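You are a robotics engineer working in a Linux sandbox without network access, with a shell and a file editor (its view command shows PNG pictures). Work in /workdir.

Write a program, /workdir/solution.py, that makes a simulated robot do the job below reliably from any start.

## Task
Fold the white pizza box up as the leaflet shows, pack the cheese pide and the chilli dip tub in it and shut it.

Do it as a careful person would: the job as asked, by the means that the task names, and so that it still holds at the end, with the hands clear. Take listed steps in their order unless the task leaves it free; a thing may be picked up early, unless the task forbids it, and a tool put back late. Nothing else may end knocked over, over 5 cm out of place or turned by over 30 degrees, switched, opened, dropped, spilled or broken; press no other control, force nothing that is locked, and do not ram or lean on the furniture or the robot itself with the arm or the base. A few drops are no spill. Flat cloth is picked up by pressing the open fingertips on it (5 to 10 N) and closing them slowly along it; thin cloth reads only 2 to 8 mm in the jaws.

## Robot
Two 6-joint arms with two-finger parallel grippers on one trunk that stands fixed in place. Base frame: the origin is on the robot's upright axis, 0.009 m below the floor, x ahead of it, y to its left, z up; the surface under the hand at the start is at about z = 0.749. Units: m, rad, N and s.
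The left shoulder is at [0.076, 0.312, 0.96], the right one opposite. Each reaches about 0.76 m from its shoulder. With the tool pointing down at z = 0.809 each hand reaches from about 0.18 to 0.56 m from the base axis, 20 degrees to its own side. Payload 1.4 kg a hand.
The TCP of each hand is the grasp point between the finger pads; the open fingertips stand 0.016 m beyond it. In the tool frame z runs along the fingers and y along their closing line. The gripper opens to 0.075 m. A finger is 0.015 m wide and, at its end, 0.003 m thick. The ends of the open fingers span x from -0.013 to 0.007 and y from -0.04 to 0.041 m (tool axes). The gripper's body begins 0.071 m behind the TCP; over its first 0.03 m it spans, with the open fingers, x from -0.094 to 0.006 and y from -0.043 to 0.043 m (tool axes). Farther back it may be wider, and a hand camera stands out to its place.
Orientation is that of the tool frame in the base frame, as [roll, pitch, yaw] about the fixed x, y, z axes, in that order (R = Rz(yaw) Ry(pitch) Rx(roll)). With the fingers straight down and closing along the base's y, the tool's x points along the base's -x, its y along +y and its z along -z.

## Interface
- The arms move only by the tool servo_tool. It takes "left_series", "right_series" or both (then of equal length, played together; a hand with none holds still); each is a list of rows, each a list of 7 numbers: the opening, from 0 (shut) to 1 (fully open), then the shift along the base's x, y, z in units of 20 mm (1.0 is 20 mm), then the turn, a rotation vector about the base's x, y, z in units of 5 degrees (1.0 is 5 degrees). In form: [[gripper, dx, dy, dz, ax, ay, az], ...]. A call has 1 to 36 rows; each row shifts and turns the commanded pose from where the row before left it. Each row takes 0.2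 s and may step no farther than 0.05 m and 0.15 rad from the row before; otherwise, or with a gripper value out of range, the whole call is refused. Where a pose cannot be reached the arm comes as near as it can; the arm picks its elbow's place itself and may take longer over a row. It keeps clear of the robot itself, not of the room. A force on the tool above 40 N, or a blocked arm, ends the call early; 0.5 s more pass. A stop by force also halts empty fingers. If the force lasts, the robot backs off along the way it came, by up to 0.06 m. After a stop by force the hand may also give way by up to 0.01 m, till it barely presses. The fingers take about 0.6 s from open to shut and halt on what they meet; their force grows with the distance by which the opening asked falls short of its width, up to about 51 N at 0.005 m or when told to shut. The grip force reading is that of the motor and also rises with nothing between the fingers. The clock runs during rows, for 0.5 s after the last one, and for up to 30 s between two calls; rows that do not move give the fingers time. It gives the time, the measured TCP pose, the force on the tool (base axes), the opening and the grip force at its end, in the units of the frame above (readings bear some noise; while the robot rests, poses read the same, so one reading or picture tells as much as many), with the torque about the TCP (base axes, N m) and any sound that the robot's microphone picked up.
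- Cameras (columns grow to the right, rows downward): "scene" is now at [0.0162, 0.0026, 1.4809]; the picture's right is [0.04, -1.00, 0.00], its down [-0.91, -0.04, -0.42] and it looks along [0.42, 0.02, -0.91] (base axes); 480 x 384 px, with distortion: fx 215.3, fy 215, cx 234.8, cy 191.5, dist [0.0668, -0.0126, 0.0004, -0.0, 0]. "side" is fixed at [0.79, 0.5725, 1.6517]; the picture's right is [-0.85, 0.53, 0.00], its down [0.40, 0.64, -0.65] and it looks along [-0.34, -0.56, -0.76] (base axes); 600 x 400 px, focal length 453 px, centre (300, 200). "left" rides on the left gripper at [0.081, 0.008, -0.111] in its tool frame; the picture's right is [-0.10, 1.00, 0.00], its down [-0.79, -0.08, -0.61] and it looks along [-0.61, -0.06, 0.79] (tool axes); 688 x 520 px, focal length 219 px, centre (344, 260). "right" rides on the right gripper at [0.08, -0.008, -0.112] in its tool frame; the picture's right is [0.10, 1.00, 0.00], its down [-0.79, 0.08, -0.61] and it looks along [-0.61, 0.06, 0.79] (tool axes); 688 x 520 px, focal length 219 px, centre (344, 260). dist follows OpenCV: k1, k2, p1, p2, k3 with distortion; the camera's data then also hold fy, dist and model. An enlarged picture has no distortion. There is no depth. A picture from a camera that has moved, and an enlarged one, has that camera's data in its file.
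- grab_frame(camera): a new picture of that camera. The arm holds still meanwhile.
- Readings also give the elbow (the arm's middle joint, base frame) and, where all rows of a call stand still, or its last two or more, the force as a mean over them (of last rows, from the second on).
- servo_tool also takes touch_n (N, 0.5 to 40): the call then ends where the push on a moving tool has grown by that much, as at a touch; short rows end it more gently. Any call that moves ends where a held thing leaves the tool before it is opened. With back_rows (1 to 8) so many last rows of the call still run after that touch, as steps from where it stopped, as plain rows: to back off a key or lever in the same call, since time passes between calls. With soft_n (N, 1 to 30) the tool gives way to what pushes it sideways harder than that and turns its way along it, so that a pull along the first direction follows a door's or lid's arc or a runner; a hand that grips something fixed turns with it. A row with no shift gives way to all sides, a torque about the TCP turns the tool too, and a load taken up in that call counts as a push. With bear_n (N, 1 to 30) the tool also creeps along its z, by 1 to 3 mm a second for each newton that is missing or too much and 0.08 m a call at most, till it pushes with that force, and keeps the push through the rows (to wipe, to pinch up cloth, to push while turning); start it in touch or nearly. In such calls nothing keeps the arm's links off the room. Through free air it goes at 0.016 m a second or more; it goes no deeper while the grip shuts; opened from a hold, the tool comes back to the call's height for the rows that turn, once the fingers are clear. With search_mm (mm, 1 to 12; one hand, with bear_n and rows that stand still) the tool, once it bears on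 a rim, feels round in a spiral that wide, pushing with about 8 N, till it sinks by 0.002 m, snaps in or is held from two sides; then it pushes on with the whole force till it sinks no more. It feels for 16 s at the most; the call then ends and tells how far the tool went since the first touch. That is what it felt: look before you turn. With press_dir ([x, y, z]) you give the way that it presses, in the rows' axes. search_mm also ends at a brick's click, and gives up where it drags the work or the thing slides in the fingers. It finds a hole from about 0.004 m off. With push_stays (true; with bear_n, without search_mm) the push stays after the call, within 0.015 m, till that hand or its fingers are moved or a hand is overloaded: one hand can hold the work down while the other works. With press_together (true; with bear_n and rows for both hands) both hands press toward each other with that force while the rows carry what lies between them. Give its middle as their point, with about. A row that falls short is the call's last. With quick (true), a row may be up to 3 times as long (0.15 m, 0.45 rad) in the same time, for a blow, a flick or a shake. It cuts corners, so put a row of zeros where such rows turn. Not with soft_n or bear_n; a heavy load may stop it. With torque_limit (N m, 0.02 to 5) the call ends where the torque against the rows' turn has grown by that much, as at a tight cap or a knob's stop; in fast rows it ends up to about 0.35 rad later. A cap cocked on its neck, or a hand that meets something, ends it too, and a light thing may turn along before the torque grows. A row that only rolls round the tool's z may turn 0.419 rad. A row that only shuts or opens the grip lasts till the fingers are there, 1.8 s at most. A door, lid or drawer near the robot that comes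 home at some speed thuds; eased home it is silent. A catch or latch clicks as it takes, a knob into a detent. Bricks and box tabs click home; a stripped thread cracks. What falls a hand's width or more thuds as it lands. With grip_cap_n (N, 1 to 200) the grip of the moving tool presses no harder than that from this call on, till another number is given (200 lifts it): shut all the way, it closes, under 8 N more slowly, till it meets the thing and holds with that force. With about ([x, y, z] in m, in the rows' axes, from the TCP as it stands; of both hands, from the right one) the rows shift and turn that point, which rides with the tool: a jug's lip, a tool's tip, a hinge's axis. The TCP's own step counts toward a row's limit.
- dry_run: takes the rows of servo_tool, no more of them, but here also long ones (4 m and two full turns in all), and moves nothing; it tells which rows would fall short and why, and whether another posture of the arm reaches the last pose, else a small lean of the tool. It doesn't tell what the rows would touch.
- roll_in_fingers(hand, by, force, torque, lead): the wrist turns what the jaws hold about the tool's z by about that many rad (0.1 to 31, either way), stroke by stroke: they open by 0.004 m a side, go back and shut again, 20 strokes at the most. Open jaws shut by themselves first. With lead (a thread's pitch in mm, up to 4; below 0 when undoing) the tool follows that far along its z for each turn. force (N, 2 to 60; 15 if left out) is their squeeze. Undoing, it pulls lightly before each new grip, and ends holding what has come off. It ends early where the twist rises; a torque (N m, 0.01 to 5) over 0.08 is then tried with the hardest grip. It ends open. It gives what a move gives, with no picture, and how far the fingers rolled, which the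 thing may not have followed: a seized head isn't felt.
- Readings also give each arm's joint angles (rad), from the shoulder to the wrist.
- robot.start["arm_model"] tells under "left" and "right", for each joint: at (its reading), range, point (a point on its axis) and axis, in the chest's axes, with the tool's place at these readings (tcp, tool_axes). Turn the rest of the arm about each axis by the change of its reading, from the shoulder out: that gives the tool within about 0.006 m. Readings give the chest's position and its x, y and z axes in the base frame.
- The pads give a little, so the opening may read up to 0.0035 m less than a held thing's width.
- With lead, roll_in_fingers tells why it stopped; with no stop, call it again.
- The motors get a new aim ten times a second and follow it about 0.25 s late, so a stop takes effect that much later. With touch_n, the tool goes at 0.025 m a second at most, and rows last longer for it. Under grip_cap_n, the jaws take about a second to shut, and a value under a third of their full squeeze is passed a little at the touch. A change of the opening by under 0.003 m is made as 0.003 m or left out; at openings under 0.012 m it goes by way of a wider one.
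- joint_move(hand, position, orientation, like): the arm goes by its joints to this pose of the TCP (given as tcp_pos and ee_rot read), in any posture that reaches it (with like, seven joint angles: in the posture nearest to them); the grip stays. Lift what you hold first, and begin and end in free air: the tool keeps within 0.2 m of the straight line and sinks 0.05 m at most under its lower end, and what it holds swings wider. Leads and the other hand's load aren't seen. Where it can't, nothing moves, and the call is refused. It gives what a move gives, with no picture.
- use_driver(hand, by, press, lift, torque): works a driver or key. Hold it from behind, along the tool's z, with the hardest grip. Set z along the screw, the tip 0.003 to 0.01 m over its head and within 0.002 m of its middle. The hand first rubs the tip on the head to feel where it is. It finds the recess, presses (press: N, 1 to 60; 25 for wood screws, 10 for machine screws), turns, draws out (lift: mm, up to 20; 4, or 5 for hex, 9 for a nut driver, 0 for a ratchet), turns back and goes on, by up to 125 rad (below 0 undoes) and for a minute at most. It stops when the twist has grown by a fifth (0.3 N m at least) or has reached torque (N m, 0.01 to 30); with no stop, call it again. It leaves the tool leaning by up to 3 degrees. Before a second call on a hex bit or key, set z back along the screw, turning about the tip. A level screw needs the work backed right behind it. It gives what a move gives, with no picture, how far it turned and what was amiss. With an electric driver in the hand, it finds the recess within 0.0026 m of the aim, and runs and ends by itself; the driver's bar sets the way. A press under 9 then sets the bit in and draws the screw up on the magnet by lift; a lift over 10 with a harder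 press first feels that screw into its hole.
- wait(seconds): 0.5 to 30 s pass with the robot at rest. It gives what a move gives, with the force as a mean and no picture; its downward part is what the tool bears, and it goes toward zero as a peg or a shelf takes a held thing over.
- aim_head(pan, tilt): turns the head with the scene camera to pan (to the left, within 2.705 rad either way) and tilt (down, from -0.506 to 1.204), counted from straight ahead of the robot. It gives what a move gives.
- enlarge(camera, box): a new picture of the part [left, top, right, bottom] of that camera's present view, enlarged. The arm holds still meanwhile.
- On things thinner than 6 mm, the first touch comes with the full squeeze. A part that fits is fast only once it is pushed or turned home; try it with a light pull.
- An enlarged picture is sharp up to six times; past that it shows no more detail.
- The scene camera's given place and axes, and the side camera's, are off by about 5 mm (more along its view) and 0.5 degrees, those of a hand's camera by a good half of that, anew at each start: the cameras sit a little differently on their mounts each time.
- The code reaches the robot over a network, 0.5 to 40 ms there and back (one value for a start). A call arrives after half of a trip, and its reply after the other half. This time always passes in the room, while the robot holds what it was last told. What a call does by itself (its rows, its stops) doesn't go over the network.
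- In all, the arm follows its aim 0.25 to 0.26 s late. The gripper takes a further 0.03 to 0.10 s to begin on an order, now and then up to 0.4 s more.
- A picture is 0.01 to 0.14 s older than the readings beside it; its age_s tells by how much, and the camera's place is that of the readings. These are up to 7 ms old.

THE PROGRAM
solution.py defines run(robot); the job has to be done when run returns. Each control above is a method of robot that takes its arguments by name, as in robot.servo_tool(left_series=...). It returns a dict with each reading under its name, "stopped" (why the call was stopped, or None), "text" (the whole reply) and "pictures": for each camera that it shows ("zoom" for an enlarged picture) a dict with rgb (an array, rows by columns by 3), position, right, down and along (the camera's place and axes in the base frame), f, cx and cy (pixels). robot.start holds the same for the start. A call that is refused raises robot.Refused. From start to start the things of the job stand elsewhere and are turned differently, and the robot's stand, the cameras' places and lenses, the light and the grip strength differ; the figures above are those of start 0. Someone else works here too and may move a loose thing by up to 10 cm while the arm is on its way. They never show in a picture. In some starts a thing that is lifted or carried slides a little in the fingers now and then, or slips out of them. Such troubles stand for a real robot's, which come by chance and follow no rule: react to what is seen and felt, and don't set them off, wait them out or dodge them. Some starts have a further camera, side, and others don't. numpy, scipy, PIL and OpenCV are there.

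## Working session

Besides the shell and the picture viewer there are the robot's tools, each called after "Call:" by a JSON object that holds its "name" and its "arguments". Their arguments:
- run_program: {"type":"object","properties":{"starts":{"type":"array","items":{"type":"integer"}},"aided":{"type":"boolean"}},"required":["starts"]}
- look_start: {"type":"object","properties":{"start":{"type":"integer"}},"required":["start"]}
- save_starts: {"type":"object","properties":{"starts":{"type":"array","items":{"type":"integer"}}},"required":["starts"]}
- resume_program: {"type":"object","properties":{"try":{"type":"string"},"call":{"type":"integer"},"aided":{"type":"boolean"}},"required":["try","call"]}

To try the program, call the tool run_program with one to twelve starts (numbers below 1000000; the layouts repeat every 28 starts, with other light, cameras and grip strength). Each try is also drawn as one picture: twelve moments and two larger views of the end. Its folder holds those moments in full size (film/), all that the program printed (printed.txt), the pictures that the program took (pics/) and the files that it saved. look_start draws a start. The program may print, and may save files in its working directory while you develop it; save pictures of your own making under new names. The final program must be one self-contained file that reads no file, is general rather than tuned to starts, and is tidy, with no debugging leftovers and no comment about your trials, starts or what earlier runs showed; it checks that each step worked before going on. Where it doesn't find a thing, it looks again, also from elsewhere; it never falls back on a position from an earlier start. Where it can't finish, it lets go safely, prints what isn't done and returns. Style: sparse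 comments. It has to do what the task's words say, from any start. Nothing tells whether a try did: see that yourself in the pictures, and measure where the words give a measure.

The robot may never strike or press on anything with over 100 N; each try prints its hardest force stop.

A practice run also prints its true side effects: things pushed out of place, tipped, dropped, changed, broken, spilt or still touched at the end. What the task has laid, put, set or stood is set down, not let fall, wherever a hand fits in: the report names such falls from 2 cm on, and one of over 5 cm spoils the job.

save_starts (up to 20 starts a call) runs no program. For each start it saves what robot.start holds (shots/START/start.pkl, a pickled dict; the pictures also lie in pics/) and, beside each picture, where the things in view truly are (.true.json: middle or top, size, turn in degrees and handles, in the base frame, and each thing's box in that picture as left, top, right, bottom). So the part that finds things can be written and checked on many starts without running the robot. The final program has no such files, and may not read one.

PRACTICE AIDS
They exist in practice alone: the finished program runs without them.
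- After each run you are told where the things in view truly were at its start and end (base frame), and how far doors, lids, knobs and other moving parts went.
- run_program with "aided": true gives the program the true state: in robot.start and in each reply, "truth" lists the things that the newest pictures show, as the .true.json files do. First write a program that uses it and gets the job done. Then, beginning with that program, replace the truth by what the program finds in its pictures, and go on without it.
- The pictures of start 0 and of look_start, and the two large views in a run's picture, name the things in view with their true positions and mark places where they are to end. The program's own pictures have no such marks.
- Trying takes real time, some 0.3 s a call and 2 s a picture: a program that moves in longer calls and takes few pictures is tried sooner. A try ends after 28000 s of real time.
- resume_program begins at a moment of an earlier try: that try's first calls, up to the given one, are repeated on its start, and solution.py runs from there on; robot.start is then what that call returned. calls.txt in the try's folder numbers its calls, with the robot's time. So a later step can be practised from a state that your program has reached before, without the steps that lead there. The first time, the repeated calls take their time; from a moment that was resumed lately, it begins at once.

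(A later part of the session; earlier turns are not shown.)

```bash
cd /workdir && wc -l src/*.py dev/dev.py && cat src/10_math.py src/20_arm.py src/30_box.py
```

```text
   82 src/10_math.py
  125 src/20_arm.py
  150 src/30_box.py
  218 src/40_vision.py
  253 src/50_motion.py
  132 src/60_bench.py
  476 src/70_job.py
   82 dev/dev.py
 1518 total
import re
from collections import namedtuple
from itertools import product

import cv2
import numpy as np
from scipy.optimize import least_squares
from scipy.spatial import cKDTree
from scipy.spatial.transform import Rotation

MM = 0.001
EX, EY, EZ = np.eye(3)
rad, deg, norm = np.radians, np.degrees, np.linalg.norm


class Failed(Exception):
    pass


def mm(*values):
    return MM * np.array(values, float)


def turn(vector):
    return Rotation.from_rotvec(vector).as_matrix()


def rotvec(matrix):
    return Rotation.from_matrix(matrix).as_rotvec()


def unit(v):
    return v / np.maximum(norm(v, axis=-1, keepdims=True), 1e-12)


def dot(a, b):
    return (a * b).sum(-1)


def wrap(angle):
    return (angle + np.pi) % (2 * np.pi) - np.pi


def heading(angle):
    return np.stack([np.cos(angle), np.sin(angle), 0 * angle], -1)


def bearing(v):
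    return np.arctan2(v[..., 1], v[..., 0])


def frame(rotation, position):
    T = np.zeros(np.broadcast_shapes(np.shape(rotation)[:-2], np.shape(position)[:-1]) + (4, 4))
    T[..., :3, :3], T[..., :3, 3], T[..., 3, 3] = rotation, position, 1
    return T


def level(position, yaw):
    return frame(turn(np.multiply.outer(yaw, EZ)), position)


def inverse(T):
    return np.linalg.inv(T)


def apply(T, points):
    return np.einsum("...ij,...j->...i", T[..., :3, :3], points) + T[..., :3, 3]


def twist(x):
    return frame(turn(x[3:]), x[:3])


def difference(A, B):
    spin = rotvec(A[..., :3, :3] @ np.swapaxes(B[..., :3, :3], -1, -2))
    return np.concatenate([A[..., :3, 3] - B[..., :3, 3], spin], -1)


def nudged(T, x):
    return frame(turn(x[..., 3:6]) @ T[..., :3, :3], T[..., :3, 3] + x[..., :3])


class Arm:
    """Kinematics and shape of one arm, as its motors read it and as it truly stands."""

    OFFSET, UPPER, FORE, CRANK, LINK = 0.02, 0.264, 0.2522, 0.2401, 0.074
    KNUCKLE = mm(-44, 0, -166.3)
    # Errors: joint zeros, joint sag per N m, shoulder mount, camera mount.
    USUAL = np.r_[[0] * 6, 0.001, 0.0015, 0.008, 0.013, [0] * 12]
    SPREAD = np.r_[[0.05] * 6, 0.002, 0.003, 0.006, 0.006, [0.008] * 3, [0.015] * 3, [0.003] * 3, [0.006] * 3]

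    def __init__(self, start, name):
        model = start["arm_model"][name]
        self.name = name
        self.side = 1 if name == "right" else -1
        self.shoulder = np.r_[model["point"][0][:2], start["chest position"][2]]
        self.limits = np.delete(model["range"], 2, axis=0)
        self.errors = self.USUAL.copy()
        self.sightings = []

    def chain(self, q):
        """The tool's pose, and a point and the direction of each joint's axis."""
        q1, q2, q3, q4, q5, q6 = np.moveaxis(np.asarray(q)[..., None], -2, 0)
        out = heading(-q1[..., 0])
        across = np.cross(EZ, out)

        def link(angle):
            return out * np.sin(angle) + EZ * np.cos(angle)

        pitch = q2 + q3 + q4
        root = self.shoulder + self.OFFSET * out
        elbow = root + self.UPPER * link(q2)
        wrist = elbow + self.FORE * link(q2 + q3 - self.CRANK)
        knuckle = wrist + self.LINK * link(pitch)
        swing = link(pitch - np.pi / 2)
        z = link(pitch) * np.sin(q5) - across * np.cos(q5)
        x = np.cross(z, swing) * np.sin(q6) - swing * np.cos(q6)
        R = np.stack([x, np.cross(z, x), z], -1)
        points = np.stack([self.shoulder + 0 * out, root, elbow, wrist, knuckle, knuckle], -2)
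        axes = np.stack([0 * out - EZ, across, across, across, swing, -z], -2)
        return frame(R, knuckle - R @ self.KNUCKLE), points, axes

    def solve(self, T):
        """Joint angles for a pose as read, and their margin (negative out of reach)."""
        x, z = T[..., :3, 0], T[..., :3, 2]
        knuckle = apply(T, self.KNUCKLE) - self.shoulder
        out = heading(bearing(knuckle))
        q5 = np.arccos(np.clip(dot(z, np.cross(out, EZ)), -1, 1))
        pitch = np.arctan2(dot(z, out), z[..., 2]) % (2 * np.pi)
        reach = dot(knuckle, out) - self.OFFSET - self.LINK * np.sin(pitch)
        height = knuckle[..., 2] - self.LINK * np.cos(pitch)
        stretch = (reach ** 2 + height ** 2 - self.UPPER ** 2 - self.FORE ** 2) / (2 * self.UPPER * self.FORE)
        bend = np.arccos(np.clip(stretch, -1, 1))
        q2 = np.arctan2(reach, height) - np.arctan2(self.FORE * np.sin(bend), self.UPPER + self.FORE * np.cos(bend))
        q3 = bend + self.CRANK
        swing = EZ * np.sin(pitch)[..., None] - out * np.cos(pitch)[..., None]
        q6 = np.arctan2(dot(x, np.cross(z, swing)), -dot(x, swing))
        q = np.stack([-bearing(knuckle), q2, q3, pitch - q2 - q3, q5, q6], -1)
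        margin = np.minimum(q - self.limits[:, 0], self.limits[:, 1] - q).min(-1)
        return q, np.minimum(margin, 2 * (0.95 - stretch))

    def load(self, q):
        T, p, axes = self.chain(q)
        p = np.moveaxis(p, -2, 0)
        centres = [(p[1] + p[2]) / 2, (p[2] + p[3]) / 2, p[4] + 0.04 * axes[..., 4, :],
                   p[4] + 0.035 * T[..., :3, 2], p[4] + 0.075 * T[..., :3, 2]]
        parts = list(zip([12.7, 9.8, 4.4, 3.9, 6.9], centres))
        levers = np.stack([sum(w * (c - p[j]) for w, c in parts[j - 1:]) for j in range(1, 5)], -2)
        return np.cross(levers, axes[..., 1:5, :])[..., 2]

    def true_pose(self, q, errors=None):
        e = self.errors if errors is None else errors
        bent = q + e[:6]
        bent[..., 1:5] += e[6:10] * self.load(q)
        mount = frame(np.eye(3), self.shoulder)
        return mount @ twist(e[10:16]) @ inverse(mount) @ self.chain(bent)[0]

    def joints_for(self, goal):
        """Joint readings at which the tool truly has this pose, and their margin."""
        asked = goal
        for _ in range(4):
            q = self.solve(asked)[0]
            asked = goal @ inverse(self.true_pose(q)) @ self.chain(q)[0]
        return self.solve(asked)

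    def calibrate(self):
        """Fit the errors to the sightings: (joints, camera on tool, box in camera, true box, weights)."""
        q, mounts, seen, true, weights = map(np.array, zip(*self.sightings))

        def residuals(x):
            e = self.USUAL + x * self.SPREAD
            misses = difference(self.true_pose(q, e) @ mounts @ twist(e[16:]) @ seen, true)
            return np.r_[(np.einsum("nij,nj->ni", weights, misses) * trust[:, None]).ravel(), x]

        trust = np.ones(len(q))
        x = (self.errors - self.USUAL) / self.SPREAD
        for _ in range(4):
            fit = least_squares(residuals, x, max_nfev=4)
            x = fit.x
            misses = norm(fit.fun[:-len(x)].reshape(-1, 6), axis=1) / trust
            trust = 1 / np.hypot(1, misses / max(3, np.median(misses)))
        self.errors = self.USUAL + x * self.SPREAD
        return misses

    def balls(self, q, gaps):
        """Balls that fill the arm at each posture: centres, radii, and height above the fingertips."""
        rows = []
        for finger in (1, -1):
            for z, back, r in ((14, -8, 2), (7, -11, 3), (0, -14, 4), (-8, -18, 5), (-17, -23, 6), (-30, -32, 8),
                               (-45, -48, 11), (-60, -92, 12)):
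                rows += [(x, finger * r, z, r, finger) for x in np.linspace(6 - r, back + r, 3 if z > -50 else 5)]
        rows += [(x, y, -83, 12, 0) for x in np.linspace(-6, -82, 4) for y in (-31, 0, 31)]
        rows += [(-44, 0, z, 30, 0) for z in np.linspace(-110, -175, 4)]
        rows += [(x, -self.side * x / 10, -125, 7, 0) for x in range(0, 71, 14)] + [(90, -9 * self.side, -123, 18, 0)]
        rows = np.array(rows, float)
        T, p, axes = self.chain(q)
        true = self.true_pose(q)
        hand = apply(true[:, None], MM * rows[:, :3] + np.multiply.outer(np.outer(gaps, rows[:, 4]) / 2, EY))
        hump = p[:, 2] + 0.05 * np.cross(unit(p[:, 3] - p[:, 2]), axes[:, 2])
        links = [p[:, 4] + s * axes[:, 4] for s in (0.04, 0.06)] + [p[:, 3] + s * axes[:, 3] for s in (-0.015, 0.015)]
        links += list(np.linspace(p[:, 3], hump, 8)) + list(np.linspace(p[:, 2], p[:, 1], 7)[:4])
        links = apply((true @ inverse(T))[:, None], np.stack(links, 1))
        count = links.shape[1]
        return (np.concatenate([hand, links], 1), MM * np.r_[rows[:, 3], [30] * count],
                MM * np.r_[16 - rows[:, 2], [250] * count])


CARD, CREASE = 0.003, 0.005
Panel = namedtuple("Panel", "parent corners pivot out axis")


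def sided(side, name):
    return ("right " if side > 0 else "left ") + name


def lay_out():
    """The blank's panels, lying flat: x to the right, y toward the lid. A panel's first edge is its crease."""
    def across(near, far):
        return [(-near[0], near[1]), near, far, (-far[0], far[1])]

    shapes = {"base": (None, across((121.5, -71.5), (121.5, 71.5))),
              "front": ("base", across((123, -71.5), (123, -116.5))),
              "rim": ("front", across((118.5, -116.5), (118.5, -123.4))),
              "inner": ("rim", across((118.5, -123.4), (115.8, -165.1))),
              "back": ("base", across((121.2, 71.5), (121.2, 116.5))),
              "lid": ("back", across((117.5, 116.5), (117.5, 249.5))),
              "flap": ("lid", across((111.6, 249.5), (100.2, 285.4)))}
    for s in (1, -1):
        for name, parent, corners in (
                ("side", "base", [(121.5, -68.2), (121.5, 68.2), (166.5, 68.2), (166.5, -68.2)]),
                ("front ear", sided(s, "side"),
                 [(125.3, -68.2), (164.4, -68.2), (164.4, -105.7), (154.7, -125.6), (125.3, -125.6)]),
                ("back ear", sided(s, "side"),
                 [(125.3, 68.2), (164.4, 68.2), (164.4, 101.1), (154.1, 120.8), (125.3, 120.8)]),
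                ("wing", "lid", [(117.5, 123.5), (117.5, 242.3), (153.7, 227.9), (153.7, 163.7), (146, 148.6),
                                 (139, 137.9), (130, 128.7), (124.5, 125)])):
            shapes[sided(s, name)] = (parent, [(s * x, y) for x, y in corners])
    panels = {}
    for name, (parent, corners) in shapes.items():
        corners = np.c_[MM * np.array(corners), np.full(len(corners), CARD / 2)]
        out = np.cross(unit(corners[1] - corners[0]), EZ)
        pivot = corners[:2].mean(0)
        if out @ (corners[2] - pivot) > 0:
            corners = corners[::-1]
        else:
            out = -out
        panels[name] = Panel(parent, corners, pivot, out, np.cross(out, EZ))
    return panels


PANELS = lay_out()
NAMES = list(PANELS)


def within(corners, points, grow=0.0):
    outward = unit(np.cross(np.roll(corners, -1, 0) - corners, EZ))
    return (points @ outward.T - dot(corners, outward) < grow).all(-1)


def carries(name, other):
    return other is not None and (other == name or carries(name, PANELS[other].parent))


def sample_edges(step=0.004):
    """Points along the panels' edges: owner, place, outward direction, and whether the card is cut there."""
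    found = []
    slots = [np.c_[mm((x, -66.8), (x, -61.6), (x + 36.8, -61.6), (x + 36.8, -66.8)), [CARD / 2] * 4]
             for x in (-85.8, 49)]
    for owner, corners, hole in [(i, p.corners, False) for i, p in enumerate(PANELS.values())] + [
            (0, slot, True) for slot in slots]:
        for a, b in zip(corners, np.roll(corners, -1, 0)):
            out, count = unit(np.cross(b - a, EZ)), int(norm(b - a) / step)
            for point in a + np.outer((np.arange(count) + 0.5) / count, b - a):
                if NAMES[owner] == "inner" and out[1] < -0.9 and 0.05 < abs(point[0]) < 0.085:
                    point = point + 0.0031 * out
                joined = any(within(p.corners, point + 0.0005 * out) for p in PANELS.values())
                found.append((owner, point, out, hole or not joined))
    return map(np.array, zip(*found))


EDGE_OWNER, EDGE_POINT, EDGE_OUT, EDGE_CUT = sample_edges()
CARRIED = np.array([[carries(a, b) for b in NAMES] for a in NAMES])
GRID = np.array(list(product(np.arange(-0.164, 0.17, 0.008), np.arange(-0.16, 0.29, 0.008), [CARD / 2])))
FACE_POINTS = [np.r_[GRID[within(p.corners, GRID)], EDGE_POINT[EDGE_OWNER == i]] for i, p in enumerate(PANELS.values())]


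class Box:
    """Where the box lies, and how far each panel is folded (degrees)."""

    def __init__(self, pose, angles=None):
        self.pose = pose
        self.angles = {**dict.fromkeys(NAMES, 0.0), **(angles or {})}
        frames = {None: pose}
        for name, p in PANELS.items():
            R = turn(p.axis * rad(self.angles[name]))
            frames[name] = frames[p.parent] @ frame(R, p.pivot - R @ p.pivot)
        self.frames = np.array([frames[name] for name in NAMES])
        self.centre, self.yaw = pose[:3, 3], bearing(pose[:3, 0])

    def __getitem__(self, name):
        return self.angles[name]

    def folded(self, angles):
        return Box(self.pose, {**self.angles, **angles})

    def seen_from(self, side):
        """The box in its own frame, mirrored so that this side is the right one."""
        swap = {"left": sided(-side, ""), "right": sided(side, "")}
        names = (name.partition(" ") for name in NAMES)
        return Box(np.eye(4), {swap.get(a, a) + c: self[a + b + c] for a, b, c in names})

    def frame_of(self, name):
        return self.frames[NAMES.index(name)]

    def face(self, name):
        return apply(self.frame_of(name), FACE_POINTS[NAMES.index(name)])

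    def cloud(self, without=()):
        return np.vstack([self.face(name) for name in NAMES if not any(carries(other, name) for other in without)])

    def depths(self, eye, points):
        """Where the line of sight through each point meets each panel: 1 at the point, inf if it misses."""
        found = []
        for T, panel in zip(inverse(self.frames), PANELS.values()):
            origin = apply(T, eye)
            rays = apply(T, points) - origin
            depth = (CARD * (origin[2] > 0) - origin[2]) / (rays[:, 2] + 1e-12)
            hit = (depth > 0) & within(panel.corners, origin + rays * depth[:, None], 0.0003)
            found.append(np.where(hit, depth, np.inf))
        return np.array(found)

    def cuts(self, eye):
        """The cut edges that show their brown core: index and place."""
        T = self.frames[EDGE_OWNER]
        points, out = apply(T, EDGE_POINT), np.einsum("nij,nj->ni", T[:, :3, :3], EDGE_OUT)
        depths = np.where(np.arange(len(NAMES))[:, None] == EDGE_OWNER, np.inf, self.depths(eye, points))
        keep = np.flatnonzero(EDGE_CUT & (dot(out, unit(eye - points)) > 0.45) & (depths.min(0) > 0.999))
        return keep, points[keep]

    def outline(self, eye, skip=()):
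        """The edges at which white card is seen to end: index, place and outward direction."""
        T = self.frames[EDGE_OWNER]
        normal, out = T[:, :3, 2], np.einsum("nij,nj->ni", T[:, :3, :3], EDGE_OUT)
        points = apply(T, EDGE_POINT)
        sight = unit(eye - points)
        facing = dot(normal, sight)
        points = points + normal * np.sign(facing)[:, None] * CARD / 2
        seen = (self.depths(eye, points - 0.001 * out).min(0) > 0.999) & (abs(facing) > 0.08)
        seen &= normal[:, 2] * np.sign(facing) > -0.1
        seen &= ~CARRIED[[NAMES.index(name) for name in skip]].any(0)[EDGE_OWNER]
        band = dot(out, sight) > 0.25
        against_table = np.isinf(self.depths(eye, points + 0.003 * out).min(0))
        slot = (EDGE_OWNER == 0) & EDGE_CUT
        keep = np.flatnonzero(seen & ((EDGE_CUT & band) | (against_table & ~band) | slot))
        return keep, (points - CREASE * out * ~EDGE_CUT[:, None])[keep], out[keep]
```

```bash
cd /workdir && cat src/50_motion.py
```

```text
OPEN = 75
FINGERTIP = 0.016
STIFFNESS = np.array([80, 80, 80, 10, 10, 10.0])
FLEX = 0.001 * np.array([1, 1, 1.5, 9, 13, 13])
Row = namedtuple("Row", "part point rotation gap force edge")


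def attitude(spin=0, out=0, back=0, yaw=0):
    """The right hand's rotation: fingers down, camera to the front; spun, leant to the front and outward, yawed."""
    down = np.array([[0, -1, 0], [-1, 0, 0], [0, 0, -1.0]])
    return turn(EZ * rad(yaw)) @ turn(EY * rad(out)) @ turn(EX * rad(back)) @ turn(EZ * rad(spin)) @ down


class Path:
    """The way of a fingertip (finger 1 or -1) or of the middle between both (0), in mm from an origin.

    It is written for the box's right side and mirrored for its left."""

    def __init__(self, hand, origin, finger=0, side=None, rows=()):
        self.hand, self.origin, self.finger, self.side = hand, origin, finger, side or hand.side
        self.rows, self.axes = list(rows), origin[:3, :3] * [self.side, 1, 1]

    def to(self, point=None, rotation=None, gap=None, force=None, edge=None, part=None, speed=80):
        goal = Row(part, point, rotation, gap, force, edge)
        last = self.rows[-1] if self.rows else Row("start", point, rotation, gap, (0, 0, 0), edge or 0)
        goal = Row(*(a if b is None else b for a, b in zip(last, goal)))
        spin = rotvec(goal.rotation @ last.rotation.T)
        way = max(norm(np.subtract(goal.point, last.point)), 100 * norm(spin), abs(goal.gap - last.gap) / 2)
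        count = int(np.ceil(max(way / (0.2 * speed), norm(np.subtract(goal.force, last.force)) / 5, 1)))
        for t in np.arange(1, count + 1) / count:
            point, gap, force, edge = (np.multiply(last[i], 1 - t) + np.multiply(goal[i], t) for i in (1, 3, 4, 5))
            self.rows.append(Row(goal.part, point, turn(t * spin) @ last.rotation, gap, force, edge))
        return self

    def pick(self, rows):
        return Path(self.hand, self.origin, self.finger, self.side, rows)

    def __getitem__(self, part):
        return self.pick([row for row in self.rows if row.part == part])

    def solve(self):
        """For each row: joint angles, their offsets that give the force, the opening, and the margin of reach."""
        _, points, rotations, gaps, forces, edges = map(np.array, zip(*self.rows))
        points = self.origin[:3, 3] + MM * points @ self.axes.T
        rotations = self.axes @ rotations * [1, self.side, 1]
        tips = np.c_[MM * edges, -self.side * self.finger * MM * gaps / 2, np.full(len(gaps), FINGERTIP)]
        q, margin = self.hand.joints_for(frame(rotations, points) @ frame(np.eye(3), -tips))
        tool, pivots, joint_axes = self.hand.chain(q)
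        push = dot(np.cross(joint_axes, apply(tool, tips)[:, None] - pivots), (forces @ self.axes.T)[:, None])
        push *= 1 / STIFFNESS + FLEX
        return q, push, MM * gaps, np.minimum(margin, self.hand.solve(self.hand.chain(q + push)[0])[1])


class Hand(Arm):
    """An arm with its present readings and orders."""

    def __init__(self, start, name):
        super().__init__(start, name)
        self.read(start)
        self.aim, self.opening, self.trim = self.q, self.gap, np.zeros(6)
        self.astray, self.gains = False, (1, 1, 1)
        self.mount = inverse(self.chain(self.q)[0]) @ View(start["pictures"][name]).given
        self.home = self.solve(frame(attitude(-90 - 50 * self.side), self.shoulder + mm(150, -210 * self.side, 20)))[0]

    def read(self, reply):
        rotation = Rotation.from_euler("xyz", reply[self.name + "_ee_rot"]).as_matrix()
        self.q = self.solve(frame(rotation, reply[self.name + "_tcp_pos"]))[0]
        self.gap = reply[self.name + "_finger_gap"]

    def bent(self):
        return self.q - FLEX * STIFFNESS * (self.aim - self.q)

    def pose(self):
        return self.true_pose(self.bent())

    def tip(self):
        return apply(self.pose(), FINGERTIP * EZ)

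    def force(self):
        """The push of the fingertips, from how far each joint trails its aim."""
        tool, pivots, axes = self.chain(self.q)
        friction = np.array([0.7, 1.2, 1.2, 0.12, 0.1, 0.06])
        levers = np.cross(axes, apply(tool, FINGERTIP * EZ) - pivots) / friction[:, None]
        return np.linalg.lstsq(levers, STIFFNESS * (self.aim - self.q) / friction, rcond=None)[0]

    def rows_to(self, aims, gaps):
        poses = self.chain(np.r_[[self.aim], aims])[0]
        steps = difference(poses[1:], poses[:-1]) / np.repeat([0.02, rad(5)], 3)
        return np.c_[np.clip(gaps / (MM * OPEN), 0, 1), steps]


class Room:
    """What the arms have to keep clear of."""

    def __init__(self, table, points, arms=()):
        self.table, self.tree = table, cKDTree(points)
        self.arms = [(cKDTree(c[:, r == size].reshape(-1, 3)), size) for c, r, _ in arms for size in np.unique(r)]

    def slack(self, hand, q, gaps, touching=0.0):
        """The least room to spare in these postures; so much of the fingers' ends may touch things."""
        centres, radii, heights = hand.balls(q, gaps)
        body = heights > touching
        near = np.minimum(self.tree.query(centres[:, body], distance_upper_bound=0.07)[0], centres[:, body, 2] - self.table)
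        beyond = np.maximum(centres - hand.shoulder - mm(90, 0, -75), 0)
        slacks = [near - radii[body] - 0.002, np.hypot(beyond[..., 0], beyond[..., 2]) - radii - 0.016]
        slacks += [tree.query(centres, distance_upper_bound=0.1)[0] - radii - size - 0.024 for tree, size in self.arms]
        return min(s.min() for s in slacks)

    def best(self, paths, touching=0.02, enough=0.006):
        """The first of these paths that leaves enough room, or else the roomiest."""
        best, most = None, -0.003
        paths = numbered(paths)  #dev
        for path in paths:
            q, push, gaps, margin = path.pick(path.rows[::-2]).solve()
            slack = 0.1 * (margin.min() - 0.06)
            if slack > most:
                slack = min(slack, self.slack(path.hand, q, gaps, touching))
            if slack > most:
                best, most = path, slack
            if slack >= enough:
                break
        if best is None:
            why(self, touching)  #dev
            raise Failed("no way for the hand within reach")
        log("    plan", best.hand.name, round(most * 1000), "#%d" % best.number)  #dev
        return best


def sweep(path):
    q, push, gaps, _ = path.pick(path.rows[::-2]).solve()
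    return path.hand.balls(np.r_[q, q + push], np.r_[gaps, gaps])


def padded(rows, count):
    return rows[np.minimum(np.arange(count), len(rows) - 1)]


class Rig:
    """Moves both arms."""

    def __init__(self, robot):
        self.robot = robot
        self.left, self.right = self.hands = [Hand(robot.start, name) for name in ("left", "right")]
        self.clicks = 0

    def other(self, hand):
        return self.left if hand is self.right else self.right

    def call(self, tool, **arguments):
        reply = getattr(self.robot, tool)(**arguments)
        for hand in self.hands:
            hand.read(reply)
        self.clicks += "".join(re.findall(r"heard:.*", reply["text"])).count("click")
        return reply

    def send(self, orders, **options):
        """Play joint aims and openings, given for each hand that moves."""
        count = max(len(aims) for aims, _ in orders.values())
        orders = {hand: np.c_[np.r_[[hand.aim], padded(aims, count)], np.r_[hand.opening, padded(gaps, count)]]
                  for hand, (aims, gaps) in orders.items()}
        rows = np.array([hand.rows_to(o[1:, :6], o[1:, 6]) for hand, o in orders.items()])
        splits = 1 + np.maximum(norm(rows[..., 1:4], axis=-1) / 2.3, norm(rows[..., 4:], axis=-1) / 1.6).max(0) // 1
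        times = np.concatenate([i + np.arange(1, n + 1) / n for i, n in enumerate(splits)])
        for chunk in np.array_split(times, -(-len(times) // 36)):
            parts = {hand: np.transpose([np.interp(chunk, range(count + 1), column) for column in o.T])
                     for hand, o in orders.items()}
            series = {hand.name + "_series": hand.rows_to(p[:, :6], p[:, 6]).tolist() for hand, p in parts.items()}
            reply = self.call("servo_tool", **series, **options)
            for hand, part in parts.items():
                hand.aim, hand.opening = part[-1, :6], part[-1, 6]
            if reply["stopped"] or "out of reach" in reply["text"]:
                rest = {hand: (np.array([hand.aim]), np.array([hand.opening])) for hand in self.hands}
                for hand in self.hands if reply["stopped"] else parts:
                    hand.aim = hand.q
                slip = re.search(r"row (\d+).*held thing left", reply["stopped"] or "")
                if not slip:
                    for hand in parts:
                        hand.trim, hand.astray = np.zeros(6), True
                    raise Failed("the arm stopped short: %s" % (reply["stopped"] or "out of reach"))
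                first = int(np.ceil(chunk[min(int(slip[1]), len(chunk)) - 1]))
                return self.send({**rest, **{hand: (o[first:, :6], o[first:, 6]) for hand, o in orders.items()}})

    def play(self, *paths, **options):
        orders = {}
        for path in paths:
            q, push, gaps, _ = path.solve()
            orders[path.hand] = (q + push + np.outer(0.5 ** np.arange(1, len(q) + 1), path.hand.trim), gaps)
            path.hand.trim = np.zeros(6)
        self.send(orders, **options)
        trace(self, paths)  #dev

    def follow(self, path, most):
        """Play row by row, pushing harder (up to so many newtons) while the hand lags. Tells if it got to the end."""
        hand, (q, push, gaps, _) = path.hand, path.solve()
        i = stalls = extra = 0
        while i < len(q) and stalls < 8:
            force = path.axes @ path.rows[i].force
            extra = np.clip(extra, -norm(force), most - norm(force))
            hand.trim = push[i] * extra / norm(force)
            self.send({hand: (np.clip([q[i] + push[i] + hand.trim], *(hand.limits + [0.02, -0.02]).T), gaps[[i]])})
            trace(self, [path], i)  #dev
            lag = (apply(hand.true_pose(q[i]), FINGERTIP * EZ) - hand.tip()) @ unit(force) / MM
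            extra += np.clip((0.35 + 0.15 * stalls) * lag, -3, 3)
            i, stalls = (i + 1, 0) if lag < (1.5 if i < len(q) - 1 else 0.8) else (i, stalls + 1)
        trace(self, [path])  #dev
        return i >= len(q) - 1

    def route(self, hand, goal, gap, room):
        """Joint aims from where the hand is to a posture, over the things in the room."""
        def raised(q, rise, retreat):
            T = hand.chain(q)[0]
            inward = unit((hand.shoulder - T[:3, 3]) * [1, 1, 0])
            for back in np.arange(retreat, 0.2, 0.02):
                via, margin = hand.solve(nudged(T, np.r_[rise * EZ + back * inward, 0, 0, 0]))
                if rise and margin > 0.04:
                    return via
            return q

        best, most = None, -np.inf
        for rise, retreat in product((0, 0.04, 0.08, 0.13, 0.2), (0, 0.06)):
            ends = [q if norm(q - hand.home) < 0.1 else raised(q, rise, retreat) for q in (hand.aim, goal)]
            corners = [hand.aim, *ends, goal]
            legs = [np.linspace(a, b, 1 + int(np.ceil(abs((b - a) * [12, 12, 12, 9, 9, 7.5]).max())))[1:]
                    for a, b in zip(corners, corners[1:])]
            aims = np.vstack(legs + [goal])
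            slack = room.slack(hand, aims, np.full(len(aims), max(gap, hand.opening)))
            if slack > most + 0.002:
                best, most = aims, slack
            if slack > 0.012:
                break
        return best

    def travel(self, room, *paths, **options):
        """Bring each hand to where its path starts."""
        orders = {}
        for path in paths:
            q, _, gaps, _ = path["start"].solve()
            aims = self.route(path.hand, q[0], gaps[0], room)
            orders[path.hand] = (aims, np.linspace(path.hand.opening, gaps[0], len(aims) + 1)[1:])
        self.send(orders, **options)

    def park(self, room, *hands):
        away = [hand for hand in hands or self.hands if norm(hand.aim - hand.home) > 0.01]
        if away:
            self.send({hand: (self.route(hand, hand.home, 0, room), np.array([hand.opening])) for hand in away})
        for hand in away:
            if hand.astray:
                T = hand.chain(hand.home)[0]
                self.call("joint_move", hand=hand.name, position=T[:3, 3].tolist(),
                          orientation=Rotation.from_matrix(T[:3, :3]).as_euler("xyz").tolist())
                hand.astray = False
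```

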